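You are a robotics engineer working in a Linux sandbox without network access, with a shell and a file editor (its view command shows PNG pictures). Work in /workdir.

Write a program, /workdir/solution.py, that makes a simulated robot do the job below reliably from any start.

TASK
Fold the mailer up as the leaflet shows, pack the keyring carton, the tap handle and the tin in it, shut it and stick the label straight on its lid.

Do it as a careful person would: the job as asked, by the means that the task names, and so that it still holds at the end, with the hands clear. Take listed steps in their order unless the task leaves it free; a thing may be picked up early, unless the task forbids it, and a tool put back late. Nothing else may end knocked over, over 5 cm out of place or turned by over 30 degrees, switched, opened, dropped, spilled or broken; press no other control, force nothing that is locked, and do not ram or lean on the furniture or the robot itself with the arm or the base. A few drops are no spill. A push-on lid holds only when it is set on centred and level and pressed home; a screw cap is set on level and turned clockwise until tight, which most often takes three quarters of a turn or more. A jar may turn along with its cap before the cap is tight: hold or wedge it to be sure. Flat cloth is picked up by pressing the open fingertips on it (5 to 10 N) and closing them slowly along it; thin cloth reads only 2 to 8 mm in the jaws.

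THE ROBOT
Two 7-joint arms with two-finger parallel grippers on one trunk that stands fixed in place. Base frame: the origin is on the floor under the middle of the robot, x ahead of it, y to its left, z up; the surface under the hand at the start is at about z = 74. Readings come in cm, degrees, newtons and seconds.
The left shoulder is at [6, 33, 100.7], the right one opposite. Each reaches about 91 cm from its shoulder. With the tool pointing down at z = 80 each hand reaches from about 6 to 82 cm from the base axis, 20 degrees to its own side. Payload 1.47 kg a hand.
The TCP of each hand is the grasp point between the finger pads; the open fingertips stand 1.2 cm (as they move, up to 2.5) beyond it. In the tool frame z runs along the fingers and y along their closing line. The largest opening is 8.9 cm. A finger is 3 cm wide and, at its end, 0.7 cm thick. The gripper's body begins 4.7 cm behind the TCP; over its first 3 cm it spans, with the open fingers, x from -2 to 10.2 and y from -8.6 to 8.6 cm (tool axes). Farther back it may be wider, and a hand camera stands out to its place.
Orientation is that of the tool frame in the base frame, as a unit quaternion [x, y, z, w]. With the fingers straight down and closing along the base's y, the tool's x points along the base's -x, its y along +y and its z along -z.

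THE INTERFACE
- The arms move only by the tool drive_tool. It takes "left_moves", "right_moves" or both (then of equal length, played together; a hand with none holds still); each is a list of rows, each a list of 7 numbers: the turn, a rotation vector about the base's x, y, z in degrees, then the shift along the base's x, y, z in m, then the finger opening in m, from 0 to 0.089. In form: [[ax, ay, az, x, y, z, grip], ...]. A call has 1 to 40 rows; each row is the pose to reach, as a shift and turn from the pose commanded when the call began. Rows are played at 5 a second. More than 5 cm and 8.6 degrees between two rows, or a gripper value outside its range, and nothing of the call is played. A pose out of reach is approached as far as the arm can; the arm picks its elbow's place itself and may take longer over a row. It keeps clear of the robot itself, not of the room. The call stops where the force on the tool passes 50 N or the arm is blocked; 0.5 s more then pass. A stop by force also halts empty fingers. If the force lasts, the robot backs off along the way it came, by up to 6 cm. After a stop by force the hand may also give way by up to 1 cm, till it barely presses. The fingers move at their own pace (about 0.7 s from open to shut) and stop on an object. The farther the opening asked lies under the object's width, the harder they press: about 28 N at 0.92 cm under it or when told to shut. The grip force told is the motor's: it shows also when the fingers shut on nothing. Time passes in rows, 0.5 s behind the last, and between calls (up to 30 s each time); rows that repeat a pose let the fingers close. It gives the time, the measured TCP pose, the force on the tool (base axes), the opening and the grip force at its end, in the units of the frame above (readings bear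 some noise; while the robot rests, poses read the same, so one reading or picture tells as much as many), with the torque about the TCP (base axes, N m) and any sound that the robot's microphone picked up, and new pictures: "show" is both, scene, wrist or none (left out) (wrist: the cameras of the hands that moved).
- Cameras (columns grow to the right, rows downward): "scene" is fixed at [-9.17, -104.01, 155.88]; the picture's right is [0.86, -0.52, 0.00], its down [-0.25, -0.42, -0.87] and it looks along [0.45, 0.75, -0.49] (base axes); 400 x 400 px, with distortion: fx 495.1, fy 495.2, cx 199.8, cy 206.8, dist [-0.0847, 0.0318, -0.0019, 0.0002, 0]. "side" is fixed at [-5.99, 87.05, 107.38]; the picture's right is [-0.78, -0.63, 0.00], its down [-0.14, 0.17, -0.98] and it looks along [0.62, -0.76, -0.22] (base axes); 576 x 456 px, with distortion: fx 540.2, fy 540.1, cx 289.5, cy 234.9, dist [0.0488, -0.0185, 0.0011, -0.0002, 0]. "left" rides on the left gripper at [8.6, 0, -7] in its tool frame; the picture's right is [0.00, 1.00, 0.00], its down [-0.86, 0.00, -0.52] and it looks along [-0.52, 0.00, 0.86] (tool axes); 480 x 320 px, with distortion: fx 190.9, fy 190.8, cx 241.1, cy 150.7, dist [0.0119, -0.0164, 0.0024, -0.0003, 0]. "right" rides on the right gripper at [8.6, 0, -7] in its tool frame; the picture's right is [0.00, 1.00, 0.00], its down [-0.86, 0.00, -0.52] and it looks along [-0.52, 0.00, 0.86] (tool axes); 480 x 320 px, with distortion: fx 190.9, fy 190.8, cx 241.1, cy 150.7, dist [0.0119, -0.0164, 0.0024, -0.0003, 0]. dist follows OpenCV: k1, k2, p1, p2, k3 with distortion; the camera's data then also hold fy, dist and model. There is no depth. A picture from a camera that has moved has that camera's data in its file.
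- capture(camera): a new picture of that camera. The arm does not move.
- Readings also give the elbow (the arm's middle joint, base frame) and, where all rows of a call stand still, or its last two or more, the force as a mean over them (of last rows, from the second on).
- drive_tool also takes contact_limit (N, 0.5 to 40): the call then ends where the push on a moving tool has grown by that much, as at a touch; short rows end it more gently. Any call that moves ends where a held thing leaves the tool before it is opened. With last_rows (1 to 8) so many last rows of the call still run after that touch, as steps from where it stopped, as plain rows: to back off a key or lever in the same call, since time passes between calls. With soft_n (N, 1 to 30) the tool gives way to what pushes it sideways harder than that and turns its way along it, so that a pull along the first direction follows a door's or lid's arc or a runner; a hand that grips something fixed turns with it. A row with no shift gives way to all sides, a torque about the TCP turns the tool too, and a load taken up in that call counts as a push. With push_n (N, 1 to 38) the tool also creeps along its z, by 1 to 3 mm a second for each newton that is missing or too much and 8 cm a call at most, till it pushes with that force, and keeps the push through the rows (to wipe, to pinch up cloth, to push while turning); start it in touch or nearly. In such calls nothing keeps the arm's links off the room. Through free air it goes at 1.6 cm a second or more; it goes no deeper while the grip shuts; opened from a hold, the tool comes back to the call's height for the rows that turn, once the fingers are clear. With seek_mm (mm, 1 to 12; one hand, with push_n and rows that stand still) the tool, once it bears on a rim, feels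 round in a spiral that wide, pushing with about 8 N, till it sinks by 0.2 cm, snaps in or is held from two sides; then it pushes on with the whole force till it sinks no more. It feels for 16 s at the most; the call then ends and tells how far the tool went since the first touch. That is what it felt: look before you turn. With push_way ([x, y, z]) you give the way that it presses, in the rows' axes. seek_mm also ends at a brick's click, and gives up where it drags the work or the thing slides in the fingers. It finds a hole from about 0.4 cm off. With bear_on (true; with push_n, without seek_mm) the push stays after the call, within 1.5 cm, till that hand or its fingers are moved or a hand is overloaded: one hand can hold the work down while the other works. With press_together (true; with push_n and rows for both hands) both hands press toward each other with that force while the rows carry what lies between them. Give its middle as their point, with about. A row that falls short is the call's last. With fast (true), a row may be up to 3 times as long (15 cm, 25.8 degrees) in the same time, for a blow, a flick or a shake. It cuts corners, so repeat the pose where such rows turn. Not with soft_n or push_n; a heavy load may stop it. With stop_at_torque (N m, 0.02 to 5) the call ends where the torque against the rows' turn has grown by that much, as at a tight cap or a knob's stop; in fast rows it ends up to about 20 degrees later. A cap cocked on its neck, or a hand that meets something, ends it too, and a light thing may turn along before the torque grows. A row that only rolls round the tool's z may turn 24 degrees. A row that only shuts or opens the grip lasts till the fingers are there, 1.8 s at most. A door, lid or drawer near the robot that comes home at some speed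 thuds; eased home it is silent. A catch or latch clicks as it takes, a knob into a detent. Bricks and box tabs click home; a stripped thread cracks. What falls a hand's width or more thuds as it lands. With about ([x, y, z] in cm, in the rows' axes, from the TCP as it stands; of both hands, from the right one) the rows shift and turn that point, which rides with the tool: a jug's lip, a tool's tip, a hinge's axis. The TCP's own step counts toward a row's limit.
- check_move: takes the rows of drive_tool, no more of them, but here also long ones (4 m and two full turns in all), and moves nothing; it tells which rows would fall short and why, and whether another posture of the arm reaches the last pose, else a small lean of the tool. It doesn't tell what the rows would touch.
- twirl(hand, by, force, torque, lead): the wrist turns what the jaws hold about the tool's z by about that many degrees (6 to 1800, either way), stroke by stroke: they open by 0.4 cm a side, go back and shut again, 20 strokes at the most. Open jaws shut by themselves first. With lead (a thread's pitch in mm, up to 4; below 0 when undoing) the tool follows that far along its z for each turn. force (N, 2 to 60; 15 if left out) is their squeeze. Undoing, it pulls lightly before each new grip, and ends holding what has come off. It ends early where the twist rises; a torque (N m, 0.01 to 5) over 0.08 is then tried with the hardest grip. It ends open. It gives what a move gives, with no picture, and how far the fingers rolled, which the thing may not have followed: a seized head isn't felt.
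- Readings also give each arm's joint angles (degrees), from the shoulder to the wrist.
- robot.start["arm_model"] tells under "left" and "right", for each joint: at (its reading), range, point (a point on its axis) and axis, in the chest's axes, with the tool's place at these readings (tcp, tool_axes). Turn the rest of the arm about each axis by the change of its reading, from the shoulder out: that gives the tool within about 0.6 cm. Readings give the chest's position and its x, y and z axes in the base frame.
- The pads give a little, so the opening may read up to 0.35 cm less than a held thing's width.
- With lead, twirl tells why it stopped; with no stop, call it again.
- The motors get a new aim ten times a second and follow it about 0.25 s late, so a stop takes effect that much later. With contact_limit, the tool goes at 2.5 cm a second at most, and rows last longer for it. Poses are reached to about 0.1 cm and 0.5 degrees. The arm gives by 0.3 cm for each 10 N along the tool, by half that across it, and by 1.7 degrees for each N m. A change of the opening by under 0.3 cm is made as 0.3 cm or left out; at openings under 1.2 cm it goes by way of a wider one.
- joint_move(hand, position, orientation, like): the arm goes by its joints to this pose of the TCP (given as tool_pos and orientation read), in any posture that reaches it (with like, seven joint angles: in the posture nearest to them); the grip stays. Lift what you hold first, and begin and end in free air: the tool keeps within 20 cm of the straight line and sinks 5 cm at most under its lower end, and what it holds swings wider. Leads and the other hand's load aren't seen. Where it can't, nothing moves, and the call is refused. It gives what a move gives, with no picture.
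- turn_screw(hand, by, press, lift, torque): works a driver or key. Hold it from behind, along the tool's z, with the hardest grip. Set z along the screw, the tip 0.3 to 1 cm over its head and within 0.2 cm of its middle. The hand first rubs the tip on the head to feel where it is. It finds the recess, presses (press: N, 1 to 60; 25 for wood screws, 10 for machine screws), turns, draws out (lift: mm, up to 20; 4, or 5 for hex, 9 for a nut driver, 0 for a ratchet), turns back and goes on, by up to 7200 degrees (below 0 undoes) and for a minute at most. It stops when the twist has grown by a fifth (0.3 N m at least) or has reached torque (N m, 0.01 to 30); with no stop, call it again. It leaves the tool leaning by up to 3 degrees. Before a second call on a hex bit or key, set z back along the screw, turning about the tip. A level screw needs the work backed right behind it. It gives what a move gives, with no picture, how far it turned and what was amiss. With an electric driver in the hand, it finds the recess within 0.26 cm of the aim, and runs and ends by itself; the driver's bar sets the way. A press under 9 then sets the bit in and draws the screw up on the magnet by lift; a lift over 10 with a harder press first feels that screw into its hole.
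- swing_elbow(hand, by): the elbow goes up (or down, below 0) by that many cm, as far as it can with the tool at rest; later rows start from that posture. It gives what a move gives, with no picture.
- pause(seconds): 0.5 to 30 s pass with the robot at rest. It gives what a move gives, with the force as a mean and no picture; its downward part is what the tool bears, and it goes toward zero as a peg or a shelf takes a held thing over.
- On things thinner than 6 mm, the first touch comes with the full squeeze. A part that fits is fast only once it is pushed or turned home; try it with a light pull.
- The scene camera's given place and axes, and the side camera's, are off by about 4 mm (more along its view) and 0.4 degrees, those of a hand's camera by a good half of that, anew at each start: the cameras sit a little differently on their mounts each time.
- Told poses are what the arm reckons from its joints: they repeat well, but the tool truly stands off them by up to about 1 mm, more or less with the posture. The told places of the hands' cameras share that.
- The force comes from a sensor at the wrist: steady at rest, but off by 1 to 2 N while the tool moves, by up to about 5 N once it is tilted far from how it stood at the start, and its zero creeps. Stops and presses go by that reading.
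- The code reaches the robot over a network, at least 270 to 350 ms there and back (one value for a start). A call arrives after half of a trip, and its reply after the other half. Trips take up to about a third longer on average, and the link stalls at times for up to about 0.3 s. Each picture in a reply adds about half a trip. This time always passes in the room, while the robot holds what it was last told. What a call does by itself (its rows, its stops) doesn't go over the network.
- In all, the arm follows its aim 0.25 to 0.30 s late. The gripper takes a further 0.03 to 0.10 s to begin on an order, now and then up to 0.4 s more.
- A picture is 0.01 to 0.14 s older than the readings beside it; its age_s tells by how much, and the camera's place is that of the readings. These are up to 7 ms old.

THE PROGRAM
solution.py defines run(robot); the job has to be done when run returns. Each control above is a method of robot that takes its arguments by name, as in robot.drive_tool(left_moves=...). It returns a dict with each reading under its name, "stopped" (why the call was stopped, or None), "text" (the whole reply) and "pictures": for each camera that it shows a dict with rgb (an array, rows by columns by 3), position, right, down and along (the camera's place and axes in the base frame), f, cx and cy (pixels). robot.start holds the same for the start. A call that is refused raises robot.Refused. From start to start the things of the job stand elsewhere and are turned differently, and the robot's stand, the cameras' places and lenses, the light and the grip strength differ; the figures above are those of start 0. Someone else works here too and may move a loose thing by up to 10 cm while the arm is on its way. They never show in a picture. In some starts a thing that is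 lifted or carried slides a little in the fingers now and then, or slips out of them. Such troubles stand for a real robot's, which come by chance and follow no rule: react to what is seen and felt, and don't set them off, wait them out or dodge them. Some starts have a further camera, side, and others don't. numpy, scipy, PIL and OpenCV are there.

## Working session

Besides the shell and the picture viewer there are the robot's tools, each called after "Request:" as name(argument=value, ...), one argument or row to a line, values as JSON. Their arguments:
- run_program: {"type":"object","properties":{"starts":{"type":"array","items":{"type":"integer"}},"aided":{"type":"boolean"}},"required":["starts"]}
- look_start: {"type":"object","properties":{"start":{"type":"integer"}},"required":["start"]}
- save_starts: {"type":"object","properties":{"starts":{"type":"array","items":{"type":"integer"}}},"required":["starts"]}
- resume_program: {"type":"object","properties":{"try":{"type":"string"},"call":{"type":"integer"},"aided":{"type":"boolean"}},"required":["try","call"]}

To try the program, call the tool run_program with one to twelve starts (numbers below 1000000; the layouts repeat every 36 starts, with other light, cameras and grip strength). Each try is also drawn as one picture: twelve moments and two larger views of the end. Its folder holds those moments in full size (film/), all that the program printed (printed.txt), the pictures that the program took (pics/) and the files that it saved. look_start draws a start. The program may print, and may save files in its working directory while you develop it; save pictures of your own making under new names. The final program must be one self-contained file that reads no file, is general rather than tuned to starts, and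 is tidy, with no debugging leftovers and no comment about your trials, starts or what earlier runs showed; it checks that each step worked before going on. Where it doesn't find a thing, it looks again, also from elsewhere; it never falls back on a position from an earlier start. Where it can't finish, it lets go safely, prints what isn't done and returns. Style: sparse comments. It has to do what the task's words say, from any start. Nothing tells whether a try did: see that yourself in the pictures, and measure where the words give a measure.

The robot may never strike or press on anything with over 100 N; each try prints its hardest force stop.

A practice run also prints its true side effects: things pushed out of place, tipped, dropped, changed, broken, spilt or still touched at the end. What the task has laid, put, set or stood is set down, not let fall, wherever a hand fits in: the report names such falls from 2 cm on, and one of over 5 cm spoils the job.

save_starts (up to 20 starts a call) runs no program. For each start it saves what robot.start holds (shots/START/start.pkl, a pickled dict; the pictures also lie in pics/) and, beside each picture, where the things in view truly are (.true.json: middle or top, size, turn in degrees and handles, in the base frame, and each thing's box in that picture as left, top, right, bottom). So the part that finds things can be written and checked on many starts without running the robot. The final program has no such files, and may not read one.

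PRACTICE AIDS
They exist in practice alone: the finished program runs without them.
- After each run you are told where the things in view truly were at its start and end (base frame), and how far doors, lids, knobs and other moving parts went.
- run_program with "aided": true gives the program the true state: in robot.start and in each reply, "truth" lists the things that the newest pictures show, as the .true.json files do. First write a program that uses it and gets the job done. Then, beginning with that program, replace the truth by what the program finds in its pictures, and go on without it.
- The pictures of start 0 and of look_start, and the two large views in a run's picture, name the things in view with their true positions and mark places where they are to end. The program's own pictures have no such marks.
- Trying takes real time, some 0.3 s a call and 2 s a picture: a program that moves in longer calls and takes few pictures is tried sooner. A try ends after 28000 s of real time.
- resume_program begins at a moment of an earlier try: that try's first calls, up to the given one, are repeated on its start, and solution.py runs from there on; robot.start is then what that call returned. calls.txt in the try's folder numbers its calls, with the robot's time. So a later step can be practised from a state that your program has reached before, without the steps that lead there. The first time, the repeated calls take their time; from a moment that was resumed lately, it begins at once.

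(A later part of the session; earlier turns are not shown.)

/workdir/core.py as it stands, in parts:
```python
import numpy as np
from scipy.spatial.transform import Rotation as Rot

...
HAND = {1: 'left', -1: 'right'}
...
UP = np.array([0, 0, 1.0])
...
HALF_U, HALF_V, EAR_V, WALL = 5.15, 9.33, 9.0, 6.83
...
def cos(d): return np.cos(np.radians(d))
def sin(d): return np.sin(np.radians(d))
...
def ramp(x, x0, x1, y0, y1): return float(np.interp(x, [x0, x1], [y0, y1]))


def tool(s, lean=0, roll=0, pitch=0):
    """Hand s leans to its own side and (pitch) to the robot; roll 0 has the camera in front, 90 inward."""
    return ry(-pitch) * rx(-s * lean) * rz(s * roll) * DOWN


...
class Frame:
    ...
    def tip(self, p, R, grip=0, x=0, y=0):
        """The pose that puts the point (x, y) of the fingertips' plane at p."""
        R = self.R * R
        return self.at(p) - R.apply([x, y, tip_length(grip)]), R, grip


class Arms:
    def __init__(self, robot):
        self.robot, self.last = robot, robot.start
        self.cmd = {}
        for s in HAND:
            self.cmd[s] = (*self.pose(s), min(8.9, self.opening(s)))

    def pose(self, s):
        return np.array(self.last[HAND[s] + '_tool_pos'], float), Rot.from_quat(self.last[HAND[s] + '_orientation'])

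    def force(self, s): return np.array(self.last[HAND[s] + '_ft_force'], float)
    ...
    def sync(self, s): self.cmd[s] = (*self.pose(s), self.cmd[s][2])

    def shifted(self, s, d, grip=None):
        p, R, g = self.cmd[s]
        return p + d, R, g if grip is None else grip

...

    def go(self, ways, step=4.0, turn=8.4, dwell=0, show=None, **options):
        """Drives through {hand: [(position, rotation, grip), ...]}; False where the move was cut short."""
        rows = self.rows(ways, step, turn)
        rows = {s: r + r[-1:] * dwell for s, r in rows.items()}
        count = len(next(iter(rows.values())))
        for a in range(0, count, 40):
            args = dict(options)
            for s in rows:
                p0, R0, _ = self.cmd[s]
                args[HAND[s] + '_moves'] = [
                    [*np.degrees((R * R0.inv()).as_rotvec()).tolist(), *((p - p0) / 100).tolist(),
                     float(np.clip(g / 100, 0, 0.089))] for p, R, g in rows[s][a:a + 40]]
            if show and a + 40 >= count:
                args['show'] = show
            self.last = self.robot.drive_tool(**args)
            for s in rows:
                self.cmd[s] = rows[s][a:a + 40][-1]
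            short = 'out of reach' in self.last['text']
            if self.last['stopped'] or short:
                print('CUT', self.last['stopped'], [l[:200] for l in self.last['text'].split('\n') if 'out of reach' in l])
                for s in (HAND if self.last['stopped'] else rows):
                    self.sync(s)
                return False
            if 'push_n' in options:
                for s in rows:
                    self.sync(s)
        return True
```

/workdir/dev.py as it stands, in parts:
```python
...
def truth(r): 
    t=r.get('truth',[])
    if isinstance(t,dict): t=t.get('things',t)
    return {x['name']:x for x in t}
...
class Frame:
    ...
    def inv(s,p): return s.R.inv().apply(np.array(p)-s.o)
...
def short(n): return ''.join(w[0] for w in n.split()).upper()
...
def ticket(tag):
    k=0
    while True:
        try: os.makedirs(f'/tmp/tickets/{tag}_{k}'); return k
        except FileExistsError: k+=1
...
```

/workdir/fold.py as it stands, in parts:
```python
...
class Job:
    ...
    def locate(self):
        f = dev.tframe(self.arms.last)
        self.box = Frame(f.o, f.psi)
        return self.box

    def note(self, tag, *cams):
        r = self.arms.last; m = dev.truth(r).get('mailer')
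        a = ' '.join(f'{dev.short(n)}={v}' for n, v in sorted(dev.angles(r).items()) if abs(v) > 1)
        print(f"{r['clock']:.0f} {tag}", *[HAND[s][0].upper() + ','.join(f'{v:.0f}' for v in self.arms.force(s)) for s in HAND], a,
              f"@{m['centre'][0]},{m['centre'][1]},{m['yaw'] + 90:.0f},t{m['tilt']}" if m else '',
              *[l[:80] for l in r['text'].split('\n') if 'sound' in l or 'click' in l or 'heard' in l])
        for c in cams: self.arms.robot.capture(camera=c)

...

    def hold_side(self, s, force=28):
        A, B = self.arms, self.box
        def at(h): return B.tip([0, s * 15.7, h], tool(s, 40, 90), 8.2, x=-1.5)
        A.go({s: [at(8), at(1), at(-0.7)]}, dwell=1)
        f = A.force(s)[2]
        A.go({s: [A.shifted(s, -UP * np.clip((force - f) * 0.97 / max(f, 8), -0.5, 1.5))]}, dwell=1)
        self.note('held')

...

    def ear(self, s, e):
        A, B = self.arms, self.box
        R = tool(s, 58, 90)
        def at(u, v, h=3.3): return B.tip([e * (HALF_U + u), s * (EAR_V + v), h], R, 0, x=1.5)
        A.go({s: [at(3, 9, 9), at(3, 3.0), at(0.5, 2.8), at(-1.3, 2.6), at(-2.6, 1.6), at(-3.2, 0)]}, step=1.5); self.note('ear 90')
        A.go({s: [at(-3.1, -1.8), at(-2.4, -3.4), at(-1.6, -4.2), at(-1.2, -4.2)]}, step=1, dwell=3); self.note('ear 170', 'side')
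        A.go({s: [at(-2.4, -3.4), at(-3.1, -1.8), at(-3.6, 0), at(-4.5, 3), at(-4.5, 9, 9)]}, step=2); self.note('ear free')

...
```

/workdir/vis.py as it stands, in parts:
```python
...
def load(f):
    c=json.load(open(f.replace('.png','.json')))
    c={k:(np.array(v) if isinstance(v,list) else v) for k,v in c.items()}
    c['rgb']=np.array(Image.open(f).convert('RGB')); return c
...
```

View /tmp/m.png

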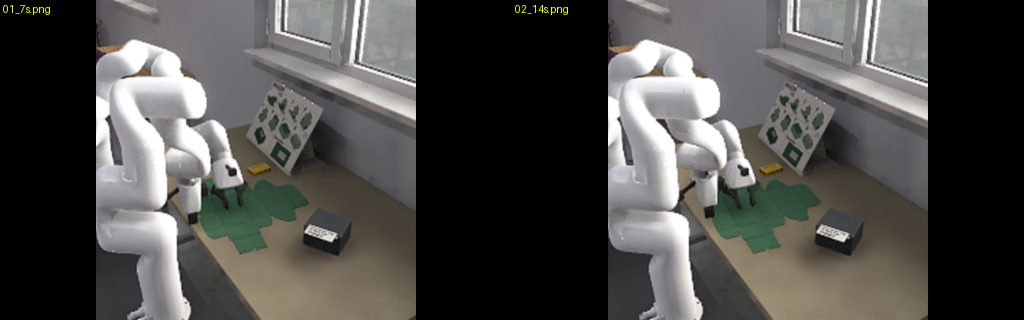

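```bash
cd /workdir
python3 - <<'EOF'
import re
s=open('fold.py').read()
a=s.index('    def hold_side'); b=s.index('    def ear(')
new='''    def press(self, s, at, force):
        A = self.arms
        A.go({s: [at(8), at(1), at(1), at(-0.4)]}, dwell=1)
        f = A.force(s)[2]
        A.go({s: [A.shifted(s, -UP * np.clip((force - f) * 0.67 / max(f, 8), -0.5, 1.0))]}, dwell=1)
        self.note('held')

    def unpress(self, s):
        A = self.arms
        back = -A.cmd[s][1].apply([0, 0, 1])
        A.go({s: [A.shifted(s, UP * 2), A.shifted(s, UP * 2 + back * 8)]})

    def hold_base(self, s):
        self.press(s, lambda h: self.box.tip([0, s * 0.5, h], tool(s, 45, 90), 4, x=-1.5), 22)

    def hold_side(self, s):
        self.press(s, lambda h: self.box.tip([0, s * 15.7, h], tool(s, 40, 90), 8.2, x=-1.5), 22)

    def pry(self, s, B, start, way, R, grip, x, y, path, push=7):
        """Presses a finger against the card's edge and lifts it by friction along path (inward, up)."""
        A = self.arms
        start, way = np.array([*start, 0.0]), np.array([*way, 0.0])
        def at(d, h): return B.tip(start + way * d + UP * h, R, grip, x, y)
        A.go({s: [at(-0.8, 5), at(-0.8, 0.5), at(-0.8, 0.5), at(-0.8, 0.02)]})
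        way = B.R.apply(way)
        A.go({s: [A.cmd[s]]}, dwell=7, push_n=push, push_way=way.tolist())
        gap = (A.pose(s)[0] - at(0, 0)[0]) @ way
        self.note(f'edge {gap:.2f}')
        A.go({s: [A.shifted(s, way * d + UP * h) for d, h in path]})
        self.note(f'pried {-A.force(s) @ way:.1f}')

    def wing_at(self, s, a, back=0):
        L, slant = 15.15, 18
        lean, d = ramp(a, 25, 55, 0, 45), ramp(a, 20, 70, 0.2, 3.0)
        r = L - d * cos(lean) * (a > 90)
        p = [HALF_U + r * cos(a) + 0.14 + back, s * (10.3 - d * sin(lean)), r * sin(a) - d * cos(lean) * (a <= 90)]
        return self.box.tip(p, tool(s, lean, ramp(a, 30, 60, slant, 0)), 0, x=1.5)

    def lift_back(self, s):
        A, B = self.arms, self.box
        L, slant = 15.15, 18
        self.pry(s, B, (HALF_U + L, s * 10.3), (-cos(slant), -s * sin(slant)), tool(s, 0, slant), 0, 1.5, 0,
                 [(13 - np.sqrt(169 - z * z), z) for z in np.linspace(0, 5, 9)[1:]])
        A.go({s: [self.wing_at(s, a) for a in range(25, 76, 5)]}); self.note('BW 75', 'side')
        A.go({s: [self.wing_at(s, a) for a in range(70, 24, -5)] + [self.wing_at(s, 25, 2)]}); self.note('BW A')

    def back_wall(self, s):
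        A, B = self.arms, self.box
        def at(a): return self.wing_at(s, a)
        A.go({s: [at(a) for a in range(25, 91, 5)]}); self.note('BW 90', 'side')
        A.go({s: [at(a) for a in range(95, 136, 5)]}); self.note('BW 135')
        def low(a, r=6.0): return B.tip([HALF_U + r * cos(a) + 0.14 * sin(a), s * 5, 0.14 + r * sin(a) - 0.14 * cos(a) + 0.3], tool(s, 30), 0, x=1.5)
        A.go({s: [low(133, 10), low(135, 7), low(140), low(145), low(150)]}, dwell=3); self.note('BW 150', 'side')
        A.go({s: [low(135, 7), low(133, 10)] + [at(a) for a in range(130, 69, -10)]})
        A.go({s: [A.shifted(s, B.R.apply([1, s * 12, 4]))]}); self.note('BW free')

    def front_at(self, s, a, back=0):
        d = ramp(a, 20, 70, 0.2, 1.2)
        r = WALL - d * (a > 90)
        p = [-HALF_U - r * cos(a) - 0.14 * sin(a) - back, s * 3, 0.14 + r * sin(a) - 0.14 * cos(a) - d * (a <= 90)]
        return self.box.tip(p, tool(s, 0, 0, ramp(a, 90, 130, 0, 10)), 0, x=-1.5)

    def lift_front(self, s):
        A, B = self.arms, self.box
        self.pry(s, B, (-HALF_U - WALL, s * 3), (1, 0), tool(s), 0, -1.5, 0,
                 [(WALL * (1 - cos(a)), WALL * sin(a)) for a in (3, 7, 11, 15, 19, 23)])
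        A.go({s: [self.front_at(s, a) for a in range(30, 66, 5)]}); self.note('FW 65')
        A.go({s: [self.front_at(s, a) for a in (50, 35, 20)] + [self.front_at(s, 20, 1.5)]}); self.note('FW A')

    def front_wall(self, s):
        A, B = self.arms, self.box
        def at(a): return self.front_at(s, a)
        A.go({s: [B.tip([-15, s * 3, 12], tool(s)), self.front_at(s, 20, 1.5)] + [at(a) for a in range(20, 151, 5)]}, dwell=3); self.note('FW 150')
        A.go({s: [at(a) for a in range(140, 69, -10)] + [B.tip([-11, s * 3, 12], tool(s))]}); self.note('FW free', 'side')

'''
open('fold.py','w').write(s[:a]+new+s[b:])
EOF
cat > solution.py <<'EOF'
import sys; sys.path.insert(0,'/workdir')
from fold import *
def run(robot):
    J=Job(robot); A=J.arms; B=J.box
    A.go({1:[B.tip([0,8,16],tool(1,45,90),4)],-1:[B.tip([-15,-5,12],tool(-1),0)]})
    J.hold_base(1)
    J.lift_front(-1)
    A.go({-1:[A.shifted(-1,UP*8),B.tip([0,-22,12],tool(-1),0),B.tip([21,-12,10],tool(-1),0)]})
    J.lift_back(-1)
    J.unpress(1); J.locate()
    J.hold_side(1)
    J.back_wall(-1)
    A.go({-1:[B.tip([-10,-22,14],tool(-1),0)]})
    J.front_wall(-1)
    A.go({-1:[B.tip([-8,-22,14],tool(-1,58,90),0)]})
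    J.ear(-1,-1); J.ear(-1,1)
EOF
```

```text
(no output)
```

Request:
run_program(
  starts=[0],
  aided=true,
)

```text
start 0: the program ran to its end; ended at 98 s after 38 calls; force stops 0; side effects: so box left side is still touched; picture: runs/018_start0/film.png
truly, at the start (base frame, cm): mailer middle [41.9, -0.4, 74.1], turned -100.0 degrees; keyring carton middle [64.9, 17.5, 74.8], turned 1.0 degrees; mailer inside top [42.3, -0.4, 74.3], turned -100.0 degrees; tap handle middle [52.5, 32.3, 74.9], turned 118.0 degrees; tin middle [35.6, 27.1, 74.9], turned 21.0 degrees; label middle [54.5, -34.6, 81.6], turned -61.0 degrees; mailer right outer wall middle [39.7, -12.9, 74.1], turned to -0.0 degrees (shut 90.0, open 0.0); mailer left inner wall middle [45.3, 19.5, 74.1], turned to -0.0 degrees (shut 90.0, open 0.0); mailer right front ear middle [31.7, -10.0, 74.1], turned to -0.0 degrees (shut 90.0, open 0.0); mailer right wall top middle [39.0, -16.6, 74.1], turned to -0.0 degrees (shut 90.0, open 0.0); mailer right inner wall middle [38.4, -20.2, 74.1], turned to -0.0 degrees (shut 90.0, open 0.0); mailer left wall top middle [44.7, 15.9, 74.1], turned to -0.0 degrees (shut 90.0, open 0.0); mailer right back ear middle [48.2, -12.9, 74.1], turned to 0.0 degrees (shut 90.0, open 0.0); mailer front wall middle [33.5, 1.1, 74.1], turned to 0.0 degrees (shut 90.0, open 0.0); mailer back wall middle [50.3, -1.8, 74.1], turned to -0.0 degrees (shut 90.0, open 0.0); mailer left outer wall middle [44.1, 12.2, 74.1], turned to -0.0 degrees (shut 90.0, open 0.0)
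truly, at the end (base frame, cm): mailer middle [42.3, -0.5, 74.2], turned -99.0 degrees; keyring carton middle [64.9, 17.5, 74.8], turned 1.0 degrees; mailer inside top [42.7, -0.6, 74.3], turned -99.0 degrees; tap handle middle [52.5, 32.3, 74.9], turned 118.0 degrees; tin middle [35.6, 27.1, 74.9], turned 21.0 degrees; label middle [54.5, -34.6, 81.6], turned -61.0 degrees; mailer left wall top middle [45.0, 15.7, 74.1], turned to 1.3 degrees (shut 90.0, open 0.0); mailer left outer wall middle [44.4, 12.1, 74.1], turned to -0.1 degrees (shut 90.0, open 0.0); mailer left inner wall middle [45.6, 19.3, 74.2], turned to -0.0 degrees (shut 90.0, open 0.0); mailer right inner wall middle [39.0, -20.4, 74.2], turned to -0.0 degrees (shut 90.0, open 0.0); mailer left back ear middle [52.4, 9.2, 74.2], turned to 0.0 degrees (shut 90.0, open 0.0); mailer left front ear middle [35.8, 12.0, 74.2], turned to 0.0 degrees (shut 90.0, open 0.0); mailer right wall top middle [39.6, -16.8, 74.2], turned to -0.0 degrees (shut 90.0, open 0.0); mailer right outer wall middle [40.2, -13.1, 74.2], turned to 0.0 degrees (shut 90.0, open 0.0); mailer right back ear middle [48.7, -13.0, 74.2], turned to 0.0 degrees (shut 90.0, open 0.0); mailer right front ear middle [32.1, -10.3, 74.2], turned to 0.0 degrees (shut 90.0, open 0.0)
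truly, parts that move: mailer right outer wall turns from 90 (shut) to 0 (open) degrees: -0 at the start, -0 to -0 on the way, 0 at the end; mailer left inner wall turns from 90 (shut) to 0 (open) degrees: -0 at the start, -0 to -0 on the way, -0 at the end; mailer right front ear turns from 90 (shut) to 0 (open) degrees: -0 at the start, -0 to -0 on the way, 0 at the end; mailer right wall top turns from 90 (shut) to 0 (open) degrees: -0 at the start, -0 to -0 on the way, -0 at the end; mailer right inner wall turns from 90 (shut) to 0 (open) degrees: -0 at the start, -0 to -0 on the way, -0 at the end; mailer left wall top turns from 90 (shut) to 0 (open) degrees: -0 at the start, -0 to 1.3 on the way, 1.3 at the end; mailer right back ear turns from 90 (shut) to 0 (open) degrees: 0 at the start, 0 to 0 on the way, 0 at the end; mailer front wall turns from 90 (shut) to 0 (open) degrees: 0 at the start, 0 to 0.1 on the way, 0 at the end
7 held L-3,2,20 R0,0,0  @42.0,-0.5,-10,t0
11 edge 0.27 L-2,2,22 R-6,0,2  @42.2,-0.5,-10,t0
13 pried 0.1 L-1,2,21 R-0,0,0  @42.2,-0.5,-10,t0
16 FW 65 L-1,2,21 R-0,-0,-0  @42.2,-0.5,-10,t0
17 FW A L-1,2,21 R0,0,-0  @42.2,-0.5,-10,t0
26 edge -0.44 L-2,2,22 R6,-2,0  @42.2,-0.5,-10,t0
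28 pried 0.1 L-2,2,21 R0,0,0  @42.2,-0.5,-10,t0
32 BW 75 L-2,2,21 R0,0,0  @42.2,-0.5,-10,t0
35 BW A L-2,2,22 R0,-0,0  @42.2,-0.5,-10,t0
CUT stopped in row 3 (left hand): the held thing left the tool; the commanded pose is now the measured one []
40 held L-5,1,22 R0,0,0  @42.1,-0.5,-10,t0
44 BW 90 L-5,1,22 R0,0,0  @42.2,-0.5,-9,t0
48 BW 135 L-5,1,22 R0,-0,0  @42.2,-0.5,-9,t0
51 BW 150 L-5,1,22 R0,0,0  @42.2,-0.5,-9,t0
57 BW free L-5,1,22 R0,0,0  @42.2,-0.5,-9,t0
68 FW 150 L-4,1,22 R0,-0,0  @42.2,-0.5,-9,t0
71 FW free L-4,1,21 R0,0,0  @42.2,-0.5,-9,t0
CUT None ["right hand out of reach, approached as far as the arm can: row 12 (row 12: the arm would meet the robot's body; short by 1.6 cm and 8.0 degrees)"]
CUT None ["right hand out of reach, approached as far as the arm can: row 1 (row 1: the arm would meet the robot's body; short by 1.2 cm and 3.0 degrees)"]
77 ear 90 L-4,1,21 R0,0,0  @42.2,-0.5,-9,t0
83 ear 170 L-4,1,21 R0,0,0  @42.2,-0.5,-9,t0
86 ear free L-4,1,21 R0,-0,0  @42.2,-0.5,-9,t0
91 ear 90 L-4,1,22 R0,-0,0  @42.3,-0.5,-9,t0
94 ear 170 L-4,1,21 R0,0,0  @42.3,-0.5,-9,t0
98 ear free L-4,1,22 R0,0,0  @42.3,-0.5,-9,t0
```

```bash
cd /workdir && cat > solution.py <<'EOF'
import sys; sys.path.insert(0,'/workdir')
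from fold import *
def ang(r):
    t=dev.truth(r).get('mailer front wall'); return t['now'] if t else None
def run(robot):
    J=Job(robot); A=J.arms; B=J.box; k=dev.ticket('p4'); s=-1
    R,g,x,y=[(tool(s),0,-1.5,0),(tool(s,0,90),3,0,-1.5),(tool(s,0,45),0,-1.5,0.4),(tool(s,0,0,-4),0,-1.5,0)][k]
    A.go({1:[B.tip([0,8,16],tool(1,45,90),4)],-1:[B.tip([-15,-5,12],R,g)]})
    J.hold_base(1); B=J.locate()
    w=B.R.apply([1,0,0])
    def at(d,h): return B.tip([-11.98+d,-4,h],R,g,x,y)
    A.go({s:[at(-0.9,3),at(-0.9,0.5),at(-0.9,0.5),at(-0.9,0.2)]})
    z=[]
    for h in (0.1,0,-0.1,-0.2,-0.3):
        A.go({s:[at(-0.9,h)]},dwell=2); z.append((h,round(A.pose(s)[0][2]-at(0,0)[0][2],3),A.force(s)[2]))
    print(k,'table',' '.join(f'{a}:{b}:{c}' for a,b,c in z))
    h0=z[-1][1]+0.01
    def st():
        d=B.R.inv().apply(A.pose(s)[0]-at(0,0)[0]); f=A.force(s)
        return f'd{d[0]:.2f} h{d[2]-h0:.2f} N{-f@w:.1f} z{f[2]:.1f} a{ang(A.last)}'
    for dh,push in ((0.1,0.25),(0.03,0.25),(-0.1,0.25),(-0.1,0.5)):
        B=J.locate()
        A.go({s:[at(-0.5,0.5),at(-0.5,h0+dh)]},dwell=1); out=[]
        for d,h in ((push,0),(push,0.15),(push,0.3),(push,0.7)):
            A.go({s:[at(d,h0+dh+h)]},dwell=2); out.append(st())
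        A.go({s:[at(-0.6,0.8)]})
        print(dh,push,' | '.join(out))
EOF
```

```text
(no output)
```

Request:
run_program(
  starts=[0,36,72,108],
  aided=true,
)

```text
start 0: the program ran to its end; ended at 50 s after 33 calls; force stops 0; side effects: so box is still touched; picture: runs/019_start0/film.png
truly, at the start (base frame, cm): mailer middle [41.9, -0.4, 74.1], turned -100.0 degrees; keyring carton middle [64.9, 17.5, 74.8], turned 1.0 degrees; mailer inside top [42.3, -0.4, 74.3], turned -100.0 degrees; tap handle middle [52.5, 32.3, 74.9], turned 118.0 degrees; tin middle [35.6, 27.1, 74.9], turned 21.0 degrees; label middle [54.5, -34.6, 81.6], turned -61.0 degrees; mailer right outer wall middle [39.7, -12.9, 74.1], turned to -0.0 degrees (shut 90.0, open 0.0); mailer left inner wall middle [45.3, 19.5, 74.1], turned to -0.0 degrees (shut 90.0, open 0.0); mailer right front ear middle [31.7, -10.0, 74.1], turned to -0.0 degrees (shut 90.0, open 0.0); mailer right wall top middle [39.0, -16.6, 74.1], turned to -0.0 degrees (shut 90.0, open 0.0); mailer right inner wall middle [38.4, -20.2, 74.1], turned to -0.0 degrees (shut 90.0, open 0.0); mailer left wall top middle [44.7, 15.9, 74.1], turned to -0.0 degrees (shut 90.0, open 0.0); mailer right back ear middle [48.2, -12.9, 74.1], turned to 0.0 degrees (shut 90.0, open 0.0); mailer front wall middle [33.5, 1.1, 74.1], turned to 0.0 degrees (shut 90.0, open 0.0); mailer back wall middle [50.3, -1.8, 74.1], turned to -0.0 degrees (shut 90.0, open 0.0); mailer left outer wall middle [44.1, 12.2, 74.1], turned to -0.0 degrees (shut 90.0, open 0.0)
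truly, at the end (base frame, cm): mailer middle [42.0, -0.4, 74.1], turned -100.0 degrees; keyring carton middle [64.9, 17.5, 74.8], turned 1.0 degrees; mailer inside top [42.4, -0.5, 74.3], turned -100.0 degrees; tap handle middle [52.5, 32.3, 74.9], turned 118.0 degrees; tin middle [35.6, 27.1, 74.9], turned 21.0 degrees; label middle [54.5, -34.6, 81.6], turned -61.0 degrees; mailer front wall middle [33.6, 1.0, 74.1], turned to 0.0 degrees (shut 90.0, open 0.0); mailer right front ear middle [31.8, -10.1, 74.2], turned to 0.0 degrees (shut 90.0, open 0.0); mailer back wall middle [50.4, -1.9, 74.1], turned to 0.0 degrees (shut 90.0, open 0.0); mailer left outer wall middle [44.2, 12.1, 74.1], turned to 0.0 degrees (shut 90.0, open 0.0); mailer left back ear middle [52.2, 9.2, 74.2], turned to 0.0 degrees (shut 90.0, open 0.0); mailer left front ear middle [35.6, 12.1, 74.2], turned to 0.0 degrees (shut 90.0, open 0.0); mailer right outer wall middle [39.8, -13.0, 74.2], turned to 0.0 degrees (shut 90.0, open 0.0); mailer right back ear middle [48.3, -13.0, 74.2], turned to 0.0 degrees (shut 90.0, open 0.0); mailer left wall top middle [44.8, 15.8, 74.2], turned to -0.0 degrees (shut 90.0, open 0.0); mailer right wall top middle [39.2, -16.7, 74.2], turned to -0.0 degrees (shut 90.0, open 0.0)
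truly, parts that move: mailer right outer wall turns from 90 (shut) to 0 (open) degrees: -0 at the start, -0 to -0 on the way, 0 at the end; mailer left inner wall turns from 90 (shut) to 0 (open) degrees: -0 at the start, -0 to -0 on the way, -0 at the end; mailer right front ear turns from 90 (shut) to 0 (open) degrees: -0 at the start, -0 to -0 on the way, 0 at the end; mailer right wall top turns from 90 (shut) to 0 (open) degrees: -0 at the start, -0 to -0 on the way, -0 at the end; mailer right inner wall turns from 90 (shut) to 0 (open) degrees: -0 at the start, -0 to -0 on the way, -0 at the end; mailer left wall top turns from 90 (shut) to 0 (open) degrees: -0 at the start, -0 to -0 on the way, -0 at the end; mailer right back ear turns from 90 (shut) to 0 (open) degrees: 0 at the start, 0 to 0 on the way, 0 at the end; mailer front wall turns from 90 (shut) to 0 (open) degrees: 0 at the start, 0 to 0 on the way, 0 at the end
7 held L-6,5,22 R0,0,0  @41.9,-0.4,-10,t0
1 table 0.1:0.28:4.6 0:0.26:6.7 -0.1:0.24:7.0 -0.2:0.22:8.7 -0.3:0.17:10.2
0.1 0.25 d0.24 h0.14 N0.1 z-0.2 a0.0 | d0.19 h0.25 N0.0 z0.1 a0.0 | d0.17 h0.45 N-0.2 z0.0 a0.0 | d0.23 h0.84 N0.1 z0.0 a0.0
0.03 0.25 d0.16 h0.10 N1.7 z2.9 a0.0 | d0.24 h0.25 N0.2 z0.0 a0.0 | d0.20 h0.35 N-0.2 z0.1 a0.0 | d0.17 h0.70 N0.2 z-0.2 a0.0
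-0.1 0.25 d0.16 h0.10 N2.3 z5.2 a0.0 | d0.23 h0.15 N0.4 z1.3 a0.0 | d0.22 h0.24 N0.0 z0.2 a0.0 | d0.18 h0.60 N-0.1 z0.2 a0.0
-0.1 0.5 d0.56 h0.13 N0.3 z4.2 a0.0 | d0.52 h0.14 N-0.7 z2.8 a0.0 | d0.45 h0.22 N-0.3 z0.4 a0.0 | d0.45 h0.59 N-0.3 z0.2 a0.0

start 36: the program ran to its end; ended at 50 s after 33 calls; force stops 0; side effects: so box is still touched; picture: runs/019_start36/film.png
truly, at the start (base frame, cm): mailer middle [41.9, -0.4, 74.1], turned -100.0 degrees; keyring carton middle [64.9, 17.5, 74.8], turned 1.0 degrees; mailer inside top [42.3, -0.4, 74.3], turned -100.0 degrees; tap handle middle [52.5, 32.3, 74.9], turned 118.0 degrees; tin middle [35.6, 27.1, 74.9], turned 21.0 degrees; label middle [54.5, -34.6, 81.6], turned -61.0 degrees; mailer left inner wall middle [45.3, 19.5, 74.1], turned to -0.0 degrees (shut 90.0, open 0.0); mailer left wall top middle [44.7, 15.9, 74.1], turned to -0.0 degrees (shut 90.0, open 0.0); mailer left outer wall middle [44.1, 12.2, 74.1], turned to -0.0 degrees (shut 90.0, open 0.0); mailer right outer wall middle [39.7, -12.9, 74.1], turned to -0.0 degrees (shut 90.0, open 0.0); mailer right wall top middle [39.0, -16.6, 74.1], turned to -0.0 degrees (shut 90.0, open 0.0); mailer right front ear middle [31.7, -10.0, 74.1], turned to -0.0 degrees (shut 90.0, open 0.0); mailer right inner wall middle [38.4, -20.2, 74.1], turned to -0.0 degrees (shut 90.0, open 0.0); mailer left front ear middle [35.5, 12.2, 74.1], turned to -0.0 degrees (shut 90.0, open 0.0); mailer right back ear middle [48.2, -12.9, 74.1], turned to 0.0 degrees (shut 90.0, open 0.0); mailer left back ear middle [52.1, 9.3, 74.1], turned to 0.0 degrees (shut 90.0, open 0.0)
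truly, at the end (base frame, cm): mailer middle [42.2, -0.5, 74.1], turned -99.0 degrees; keyring carton middle [64.9, 17.5, 74.8], turned 1.0 degrees; mailer inside top [42.6, -0.5, 74.3], turned -99.0 degrees; tap handle middle [52.5, 32.3, 74.9], turned 118.0 degrees; tin middle [35.6, 27.1, 74.9], turned 21.0 degrees; label middle [54.5, -34.6, 81.6], turned -61.0 degrees; mailer front wall middle [33.8, 0.9, 74.2], turned to 1.0 degrees (shut 90.0, open 0.0); mailer back wall middle [50.7, -1.8, 74.2], turned to 0.0 degrees (shut 90.0, open 0.0); mailer right front ear middle [32.1, -10.2, 74.2], turned to 0.0 degrees (shut 90.0, open 0.0); mailer left outer wall middle [44.3, 12.1, 74.2], turned to 0.3 degrees (shut 90.0, open 0.0); mailer left back ear middle [52.3, 9.3, 74.2], turned to 0.2 degrees (shut 90.0, open 0.0); mailer left front ear middle [35.7, 12.0, 74.2], turned to 0.0 degrees (shut 90.0, open 0.0); mailer right outer wall middle [40.2, -13.0, 74.2], turned to 0.0 degrees (shut 90.0, open 0.0); mailer right back ear middle [48.7, -12.9, 74.2], turned to 0.0 degrees (shut 90.0, open 0.0); mailer left wall top middle [44.9, 15.8, 74.2], turned to -0.0 degrees (shut 90.0, open 0.0); mailer lid middle [58.9, -3.2, 74.2], turned to -0.0 degrees (shut 90.0, open 0.0)
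truly, parts that move: mailer left inner wall turns from 90 (shut) to 0 (open) degrees: -0 at the start, -0 to -0 on the way, -0 at the end; mailer left wall top turns from 90 (shut) to 0 (open) degrees: -0 at the start, -0 to -0 on the way, -0 at the end; mailer left outer wall turns from 90 (shut) to 0 (open) degrees: -0 at the start, -0 to 0.3 on the way, 0.3 at the end; mailer right outer wall turns from 90 (shut) to 0 (open) degrees: -0 at the start, -0 to -0 on the way, 0 at the end; mailer right wall top turns from 90 (shut) to 0 (open) degrees: -0 at the start, -0 to -0 on the way, -0 at the end; mailer right front ear turns from 90 (shut) to 0 (open) degrees: -0 at the start, -0 to -0 on the way, 0 at the end; mailer right inner wall turns from 90 (shut) to 0 (open) degrees: -0 at the start, -0 to -0 on the way, -0 at the end; mailer left front ear turns from 90 (shut) to 0 (open) degrees: -0 at the start, -0 to -0 on the way, 0 at the end
7 held L-3,2,22 R-0,0,-0  @42.0,-0.4,-10,t0
0 table 0.1:0.09:0.2 0:0.0:-0.1 -0.1:-0.06:1.2 -0.2:-0.07:2.6 -0.3:-0.07:5.2
0.1 0.25 d0.04 h0.10 N4.1 z0.6 a0.0 | d0.06 h0.21 N3.9 z-0.5 a0.9 | d0.06 h0.35 N3.5 z-0.7 a2.1 | d0.27 h0.81 N0.1 z-0.2 a0.9
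0.03 0.25 d0.10 h0.07 N3.2 z0.1 a0.6 | d0.09 h0.16 N2.6 z-0.7 a1.3 | d0.09 h0.32 N2.5 z-0.8 a2.4 | d0.14 h0.64 N3.2 z-1.2 a4.9
-0.1 0.25 d0.03 h-0.01 N5.2 z4.2 a0.7 | d0.03 h-0.01 N3.9 z1.4 a0.7 | d0.01 h0.10 N3.6 z0.0 a1.6 | d0.04 h0.45 N2.8 z-1.0 a4.2
-0.1 0.5 d0.12 h-0.01 N8.0 z5.1 a0.7 | d0.12 h-0.00 N7.3 z3.4 a0.7 | d0.14 h0.06 N6.0 z-0.3 a1.2 | d0.16 h0.45 N4.5 z-0.7 a4.5

start 72: the program ran to its end; ended at 50 s after 33 calls; force stops 0; side effects: so box is still touched; picture: runs/019_start72/film.png
truly, at the start (base frame, cm): mailer middle [41.9, -0.4, 74.1], turned -100.0 degrees; keyring carton middle [64.9, 17.5, 74.8], turned 1.0 degrees; mailer inside top [42.3, -0.4, 74.3], turned -100.0 degrees; tap handle middle [52.5, 32.3, 74.9], turned 118.0 degrees; tin middle [35.6, 27.1, 74.9], turned 21.0 degrees; label middle [54.5, -34.6, 81.6], turned -61.0 degrees; mailer right back ear middle [48.2, -12.9, 74.1], turned to 0.0 degrees (shut 90.0, open 0.0); mailer right outer wall middle [39.7, -12.9, 74.1], turned to -0.0 degrees (shut 90.0, open 0.0); mailer back wall middle [50.3, -1.8, 74.1], turned to -0.0 degrees (shut 90.0, open 0.0); mailer left inner wall middle [45.3, 19.5, 74.1], turned to -0.0 degrees (shut 90.0, open 0.0); mailer right wall top middle [39.0, -16.6, 74.1], turned to -0.0 degrees (shut 90.0, open 0.0); mailer right lid wing middle [56.7, -13.8, 74.1], turned to 0.0 degrees (shut 90.0, open 0.0); mailer left wall top middle [44.7, 15.9, 74.1], turned to -0.0 degrees (shut 90.0, open 0.0); mailer lid middle [58.6, -3.3, 74.1], turned to -0.0 degrees (shut 90.0, open 0.0); mailer right inner wall middle [38.4, -20.2, 74.1], turned to -0.0 degrees (shut 90.0, open 0.0); mailer right front ear middle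 [31.7, -10.0, 74.1], turned to -0.0 degrees (shut 90.0, open 0.0)
truly, at the end (base frame, cm): mailer middle [42.2, -0.5, 74.1], turned -99.0 degrees; keyring carton middle [64.9, 17.5, 74.8], turned 1.0 degrees; mailer inside top [42.6, -0.5, 74.3], turned -99.0 degrees; tap handle middle [52.5, 32.3, 74.9], turned 118.0 degrees; tin middle [35.6, 27.1, 74.9], turned 21.0 degrees; label middle [54.5, -34.6, 81.6], turned -61.0 degrees; mailer front wall middle [33.8, 0.9, 74.2], turned to 1.0 degrees (shut 90.0, open 0.0); mailer back wall middle [50.7, -1.8, 74.2], turned to 0.0 degrees (shut 90.0, open 0.0); mailer right front ear middle [32.2, -10.3, 74.2], turned to 0.0 degrees (shut 90.0, open 0.0); mailer left outer wall middle [44.2, 12.1, 74.2], turned to 0.3 degrees (shut 90.0, open 0.0); mailer left back ear middle [52.3, 9.3, 74.2], turned to 0.0 degrees (shut 90.0, open 0.0); mailer left front ear middle [35.7, 12.0, 74.2], turned to 0.0 degrees (shut 90.0, open 0.0); mailer right outer wall middle [40.2, -13.1, 74.1], turned to 0.0 degrees (shut 90.0, open 0.0); mailer right back ear middle [48.8, -12.9, 74.2], turned to 0.0 degrees (shut 90.0, open 0.0); mailer left wall top middle [44.8, 15.8, 74.2], turned to -0.0 degrees (shut 90.0, open 0.0); mailer lid middle [59.0, -3.1, 74.2], turned to -0.0 degrees (shut 90.0, open 0.0)
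truly, parts that move: mailer right back ear turns from 90 (shut) to 0 (open) degrees: 0 at the start, 0 to 0 on the way, 0 at the end; mailer right outer wall turns from 90 (shut) to 0 (open) degrees: -0 at the start, -0 to -0 on the way, 0 at the end; mailer back wall turns from 90 (shut) to 0 (open) degrees: -0 at the start, -0 to -0 on the way, 0 at the end; mailer left inner wall turns from 90 (shut) to 0 (open) degrees: -0 at the start, -0 to -0 on the way, -0 at the end; mailer right wall top turns from 90 (shut) to 0 (open) degrees: -0 at the start, -0 to -0 on the way, -0 at the end; mailer right lid wing turns from 90 (shut) to 0 (open) degrees: 0 at the start, 0 to 0 on the way, 0 at the end; mailer left wall top turns from 90 (shut) to 0 (open) degrees: -0 at the start, -0 to -0 on the way, -0 at the end; mailer lid turns from 90 (shut) to 0 (open) degrees: -0 at the start, -0.1 to -0 on the way, -0 at the end
7 held L-5,4,22 R-0,-0,0  @41.9,-0.4,-10,t0
3 table 0.1:0.081:-0.1 0:0.011:0.0 -0.1:-0.029:1.7 -0.2:-0.039:4.5 -0.3:-0.039:7.6
0.1 0.25 d0.08 h0.10 N2.5 z0.2 a0.0 | d0.09 h0.14 N3.3 z0.1 a0.3 | d0.13 h0.37 N3.3 z0.1 a1.3 | d0.18 h0.75 N-0.1 z-0.1 a1.2
0.03 0.25 d0.06 h0.00 N3.7 z1.5 a0.7 | d0.06 h0.15 N3.3 z-0.6 a1.8 | d0.07 h0.26 N3.4 z-0.7 a2.9 | d0.11 h0.62 N3.0 z-1.3 a5.1
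-0.1 0.25 d0.09 h0.01 N3.3 z3.6 a0.6 | d0.10 h0.02 N2.5 z1.0 a0.7 | d0.11 h0.16 N2.4 z0.0 a1.8 | d0.12 h0.57 N2.2 z-0.8 a4.0
-0.1 0.5 d0.07 h0.01 N9.3 z5.8 a0.6 | d0.09 h0.01 N8.1 z3.7 a0.6 | d0.18 h0.07 N5.8 z-0.5 a0.8 | d0.23 h0.47 N4.8 z-1.0 a4.2

start 108: the program ran to its end; ended at 50 s after 33 calls; force stops 0; side effects: so box is still touched; picture: runs/019_start108/film.png
truly, at the start (base frame, cm): mailer middle [41.9, -0.4, 74.1], turned -100.0 degrees; keyring carton middle [64.9, 17.5, 74.8], turned 1.0 degrees; mailer inside top [42.3, -0.4, 74.3], turned -100.0 degrees; tap handle middle [52.5, 32.3, 74.9], turned 118.0 degrees; tin middle [35.6, 27.1, 74.9], turned 21.0 degrees; label middle [54.5, -34.6, 81.6], turned -61.0 degrees; mailer right back ear middle [48.2, -12.9, 74.1], turned to 0.0 degrees (shut 90.0, open 0.0); mailer right outer wall middle [39.7, -12.9, 74.1], turned to -0.0 degrees (shut 90.0, open 0.0); mailer right wall top middle [39.0, -16.6, 74.1], turned to -0.0 degrees (shut 90.0, open 0.0); mailer right inner wall middle [38.4, -20.2, 74.1], turned to -0.0 degrees (shut 90.0, open 0.0); mailer right lid wing middle [56.7, -13.8, 74.1], turned to 0.0 degrees (shut 90.0, open 0.0); mailer back wall middle [50.3, -1.8, 74.1], turned to -0.0 degrees (shut 90.0, open 0.0); mailer right front ear middle [31.7, -10.0, 74.1], turned to -0.0 degrees (shut 90.0, open 0.0); mailer lid middle [58.6, -3.3, 74.1], turned to -0.0 degrees (shut 90.0, open 0.0); mailer front wall middle [33.5, 1.1, 74.1], turned to 0.0 degrees (shut 90.0, open 0.0); label feeder middle [59.9, -31.7, 77.7], turned -61.0 degrees
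truly, at the end (base frame, cm): mailer middle [42.2, -0.5, 74.1], turned -99.0 degrees; keyring carton middle [64.9, 17.5, 74.8], turned 1.0 degrees; mailer inside top [42.6, -0.6, 74.3], turned -99.0 degrees; tap handle middle [52.5, 32.3, 74.9], turned 118.0 degrees; tin middle [35.6, 27.1, 74.9], turned 21.0 degrees; label middle [54.5, -34.6, 81.6], turned -61.0 degrees; mailer front wall middle [33.8, 0.8, 74.2], turned to 0.7 degrees (shut 90.0, open 0.0); mailer back wall middle [50.7, -1.9, 74.2], turned to 0.0 degrees (shut 90.0, open 0.0); mailer right front ear middle [32.1, -10.3, 74.2], turned to 0.0 degrees (shut 90.0, open 0.0); mailer left outer wall middle [44.2, 12.1, 74.2], turned to 0.2 degrees (shut 90.0, open 0.0); mailer left back ear middle [52.3, 9.3, 74.2], turned to 0.0 degrees (shut 90.0, open 0.0); mailer left front ear middle [35.7, 11.9, 74.2], turned to 0.0 degrees (shut 90.0, open 0.0); mailer right outer wall middle [40.2, -13.1, 74.1], turned to 0.0 degrees (shut 90.0, open 0.0); mailer right back ear middle [48.7, -13.0, 74.2], turned to 0.0 degrees (shut 90.0, open 0.0); mailer left wall top middle [44.8, 15.8, 74.2], turned to -0.0 degrees (shut 90.0, open 0.0); mailer lid middle [58.9, -3.2, 74.2], turned to -0.0 degrees (shut 90.0, open 0.0)
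truly, parts that move: mailer right back ear turns from 90 (shut) to 0 (open) degrees: 0 at the start, 0 to 0 on the way, 0 at the end; mailer right outer wall turns from 90 (shut) to 0 (open) degrees: -0 at the start, -0 to -0 on the way, 0 at the end; mailer right wall top turns from 90 (shut) to 0 (open) degrees: -0 at the start, -0 to -0 on the way, -0 at the end; mailer right inner wall turns from 90 (shut) to 0 (open) degrees: -0 at the start, -0 to -0 on the way, -0 at the end; mailer right lid wing turns from 90 (shut) to 0 (open) degrees: 0 at the start, 0 to 0 on the way, 0 at the end; mailer back wall turns from 90 (shut) to 0 (open) degrees: -0 at the start, -0 to -0 on the way, 0 at the end; mailer right front ear turns from 90 (shut) to 0 (open) degrees: -0 at the start, -0 to -0 on the way, 0 at the end; mailer lid turns from 90 (shut) to 0 (open) degrees: -0 at the start, -0 to -0 on the way, -0 at the end
7 held L-6,3,22 R0,0,0  @41.9,-0.4,-10,t0
2 table 0.1:0.13:0.2 0:0.05:0.3 -0.1:-0.03:2.3 -0.2:-0.04:5.4 -0.3:-0.04:8.1
0.1 0.25 d0.16 h0.29 N1.4 z2.8 a0.0 | d0.26 h0.30 N-0.1 z0.7 a0.0 | d0.21 h0.40 N0.0 z0.1 a0.0 | d0.18 h0.85 N-0.1 z0.1 a0.0
0.03 0.25 d0.12 h0.24 N2.8 z5.0 a0.0 | d0.20 h0.28 N1.0 z2.6 a0.0 | d0.16 h0.30 N0.0 z0.3 a0.0 | d0.22 h0.78 N0.0 z0.1 a0.0
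-0.1 0.25 d-0.04 h0.01 N5.8 z4.0 a0.1 | d-0.03 h0.01 N4.5 z2.1 a0.1 | d-0.02 h0.13 N3.5 z-0.1 a1.0 | d-0.00 h0.50 N2.6 z-0.9 a4.2
-0.1 0.5 d0.01 h0.01 N7.7 z5.2 a0.6 | d0.07 h0.01 N6.7 z3.2 a0.6 | d0.16 h0.07 N4.3 z-0.2 a0.9 | d0.21 h0.47 N4.1 z-0.9 a4.1
```

```bash
cd /workdir
python3 - <<'EOF'
s=open('fold.py').read()
a=s.index('    def pry('); b=s.index('    def wing_at')
new='''    def pry(self, s, B, start, way, R, grip, x, y, length, top, push=8):
        """Presses a finger against the card's edge and lifts it by friction."""
        A = self.arms
        start, way = np.array([*start, 0.0]), np.array([*way, 0.0])
        def at(d, h): return B.tip(start + way * d + UP * h, R, grip, x, y)
        w = B.R.apply(way)
        A.go({s: [at(-0.8, 4), at(-0.8, 0.5), at(-0.8, 0.5)]})
        for height in (length * 0.09, top, top, top):
            A.go({s: [at(-0.8, -0.2)]}, dwell=2)
            sink = np.clip((4 - A.force(s)[2]) / 25, -0.15, 0.2)
            A.go({s: [A.shifted(s, -UP * sink)]}, dwell=7, push_n=push, push_way=w.tolist())
            d = B.R.inv().apply(A.pose(s)[0] - at(0, 0)[0])
            self.note(f'edge {d @ way:.2f} {d[2]:.2f}')
            zs = np.linspace(0, height, int(height / 0.5) + 2)[1:]
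            A.go({s: [A.shifted(s, w * (length - np.sqrt(length ** 2 - z * z)) + UP * (z + 0.15)) for z in zs]})
            self.note(f'pried {-A.force(s) @ w:.1f}')
            if height == top and -A.force(s) @ w > 1.5:
                A.sync(s)
                return True
            A.go({s: [A.shifted(s, -w * 1.0)]}, dwell=1)
            A.resync(s)
            A.go({s: [at(-0.8, 0.5)]})
        return False

'''
s=s[:a]+new+s[b:]
s=s.replace('''0, 1.5, 0,
                 [(13 - np.sqrt(169 - z * z), z) for z in np.linspace(0, 5, 9)[1:]])''','0, 1.5, 0, 13, 4.5)')
s=s.replace('''0, -1.5, 0,
                 [(WALL * (1 - cos(a)), WALL * sin(a)) for a in (3, 7, 11, 15, 19, 23)])''','0, -1.5, 0, WALL, 2.6)')
s=s.replace("A.resync(s)","A.sync(s)").replace("""            if height == top and -A.force(s) @ w > 1.5:
                A.sync(s)
""","""            if height == top and -A.force(s) @ w > 1.5:
""")
open('fold.py','w').write(s)
EOF
grep -n "commanded" runs/018_start0/printed.txt | head -3; python3 - <<'EOF'
import pickle
d=pickle.load(open('/workdir/shots/0/start.pkl','rb')); print(d.keys()); print(d['text'][:600] if 'text' in d else '')
EOF
```

```text
10:CUT stopped in row 3 (left hand): the held thing left the tool; the commanded pose is now the measured one []
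dict_keys(['stopped', 'text', 'clock', 'left_tool_pos', 'left_orientation', 'left_ft_force', 'left_wrist_torque', 'left_opening', 'left_finger_force', 'left_joint angles', 'left_elbow', 'right_tool_pos', 'right_orientation', 'right_ft_force', 'right_wrist_torque', 'right_opening', 'right_finger_force', 'right_joint angles', 'right_elbow', 'chest position', 'chest axes', 'pictures', 'arm_model'])
clock: 0.0
left_tool_pos: [40.94, 29.07, 105.55]
left_orientation: [0.0, 1.0, 0.0, 0.0]
left_ft_force: [0.0, 0.0, 0.0]
left_wrist_torque: [0.0, 0.0, 0.0]
left_opening: 8.87
left_finger_force: 0.1
left_joint angles: [29.6, -26.5, -18.5, 126.3, -8.3, 79.1, -165.5]
left_elbow: [-0.71, 38.72, 129.09]
right_tool_pos: [37.94, -9.51, 106.68]
right_orientation: [-0.001, 1.0, -0.001, 0.0]
right_ft_force: [0.0, 0.0, 0.0]
right_wrist_torque: [0.0, 0.0, 0.0]
right_opening: 8.87
right_finger_force: 0.0
right_joint angles: [50.4, -16.4, -12.1, 117.0, -3.5, 79.2, -140.5]
right_elbow: [4.69, -36.29, 130.29]
c
```

```bash
cd /workdir && python3 - <<'EOF'
s=open('core.py').read()
a=s.index('    def go(self')
new='''    def go(self, ways, step=4.0, turn=8.4, dwell=0, show=None, **options):
        """Drives through {hand: [(position, rotation, grip), ...]}; False where the move was cut short."""
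        rows = {s: r + r[-1:] * dwell for s, r in self.rows(ways, step, turn).items()}
        while True:
            count = len(next(iter(rows.values())))
            args = dict(options, show=show) if show and count <= 40 else dict(options)
            for s in rows:
                p0, R0, _ = self.cmd[s]
                args[HAND[s] + '_moves'] = [
                    [*np.degrees((R * R0.inv()).as_rotvec()).tolist(), *((p - p0) / 100).tolist(),
                     float(np.clip(g / 100, 0, 0.089))] for p, R, g in rows[s][:40]]
            self.last = self.robot.drive_tool(**args)
            stopped, before = self.last['stopped'], dict(self.cmd)
            if not stopped and 'out of reach' not in self.last['text']:
                for s in rows:
                    self.cmd[s] = rows[s][:40][-1]
                    if 'push_n' in options:
                        self.sync(s)
                if count <= 40:
                    return True
                rows = {s: r[40:] for s, r in rows.items()}
                continue
            done = re.search(r'row (\\d+)', stopped or self.last['text'].split('out of reach')[1])
            done = min(int(done.group(1)) if done else 1, count) - 1
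            for s in rows:
                self.cmd[s] = rows[s][done]
            for s in (HAND if stopped else rows):
                self.sync(s)
            if stopped and 'left the tool' in stopped and not self.loaded:
                ways = {s: rows[s][done:] if s in rows else [before[s]] for s in HAND}
                rows = self.rows(ways, step, turn)
                continue
            print('CUT', stopped, [l[:200] for l in self.last['text'].split('\\n') if 'out of reach' in l])
            return False
'''
s=s[:a]+new
s=s.replace("import numpy as np\n","import re\n\nimport numpy as np\n",1).replace("        self.cmd = {}\n","        self.cmd, self.loaded = {}, False\n")
open('core.py','w').write(s)
s=open('fold.py').read()
s=s.replace("self.note('BW A')","A.sync(s); self.note('BW A')").replace("self.note('FW A')","A.sync(s); self.note('FW A')")
open('fold.py','w').write(s)
EOF
cat > solution.py <<'EOF'
import sys; sys.path.insert(0,'/workdir')
from fold import *
def run(robot):
    J=Job(robot); A=J.arms; B=J.box
    A.go({1:[B.tip([0,8,16],tool(1,45,90),4)],-1:[B.tip([-15,-5,12],tool(-1),0)]})
    J.hold_base(1); J.locate()
    J.lift_front(-1)
    A.go({-1:[A.shifted(-1,UP*8),B.tip([0,-22,12],tool(-1),0),B.tip([21,-12,10],tool(-1),0)]}); J.locate()
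    J.lift_back(-1)
    J.unpress(1); J.locate()
    J.hold_side(1); J.locate()
    J.back_wall(-1)
    A.go({-1:[B.tip([-10,-22,14],tool(-1),0)]})
    J.front_wall(-1)
    A.go({-1:[B.tip([-7,-22,12],tool(-1,30,60),0)]})
    J.ear(-1,-1); J.ear(-1,1)
EOF
```

```text
(no output)
```

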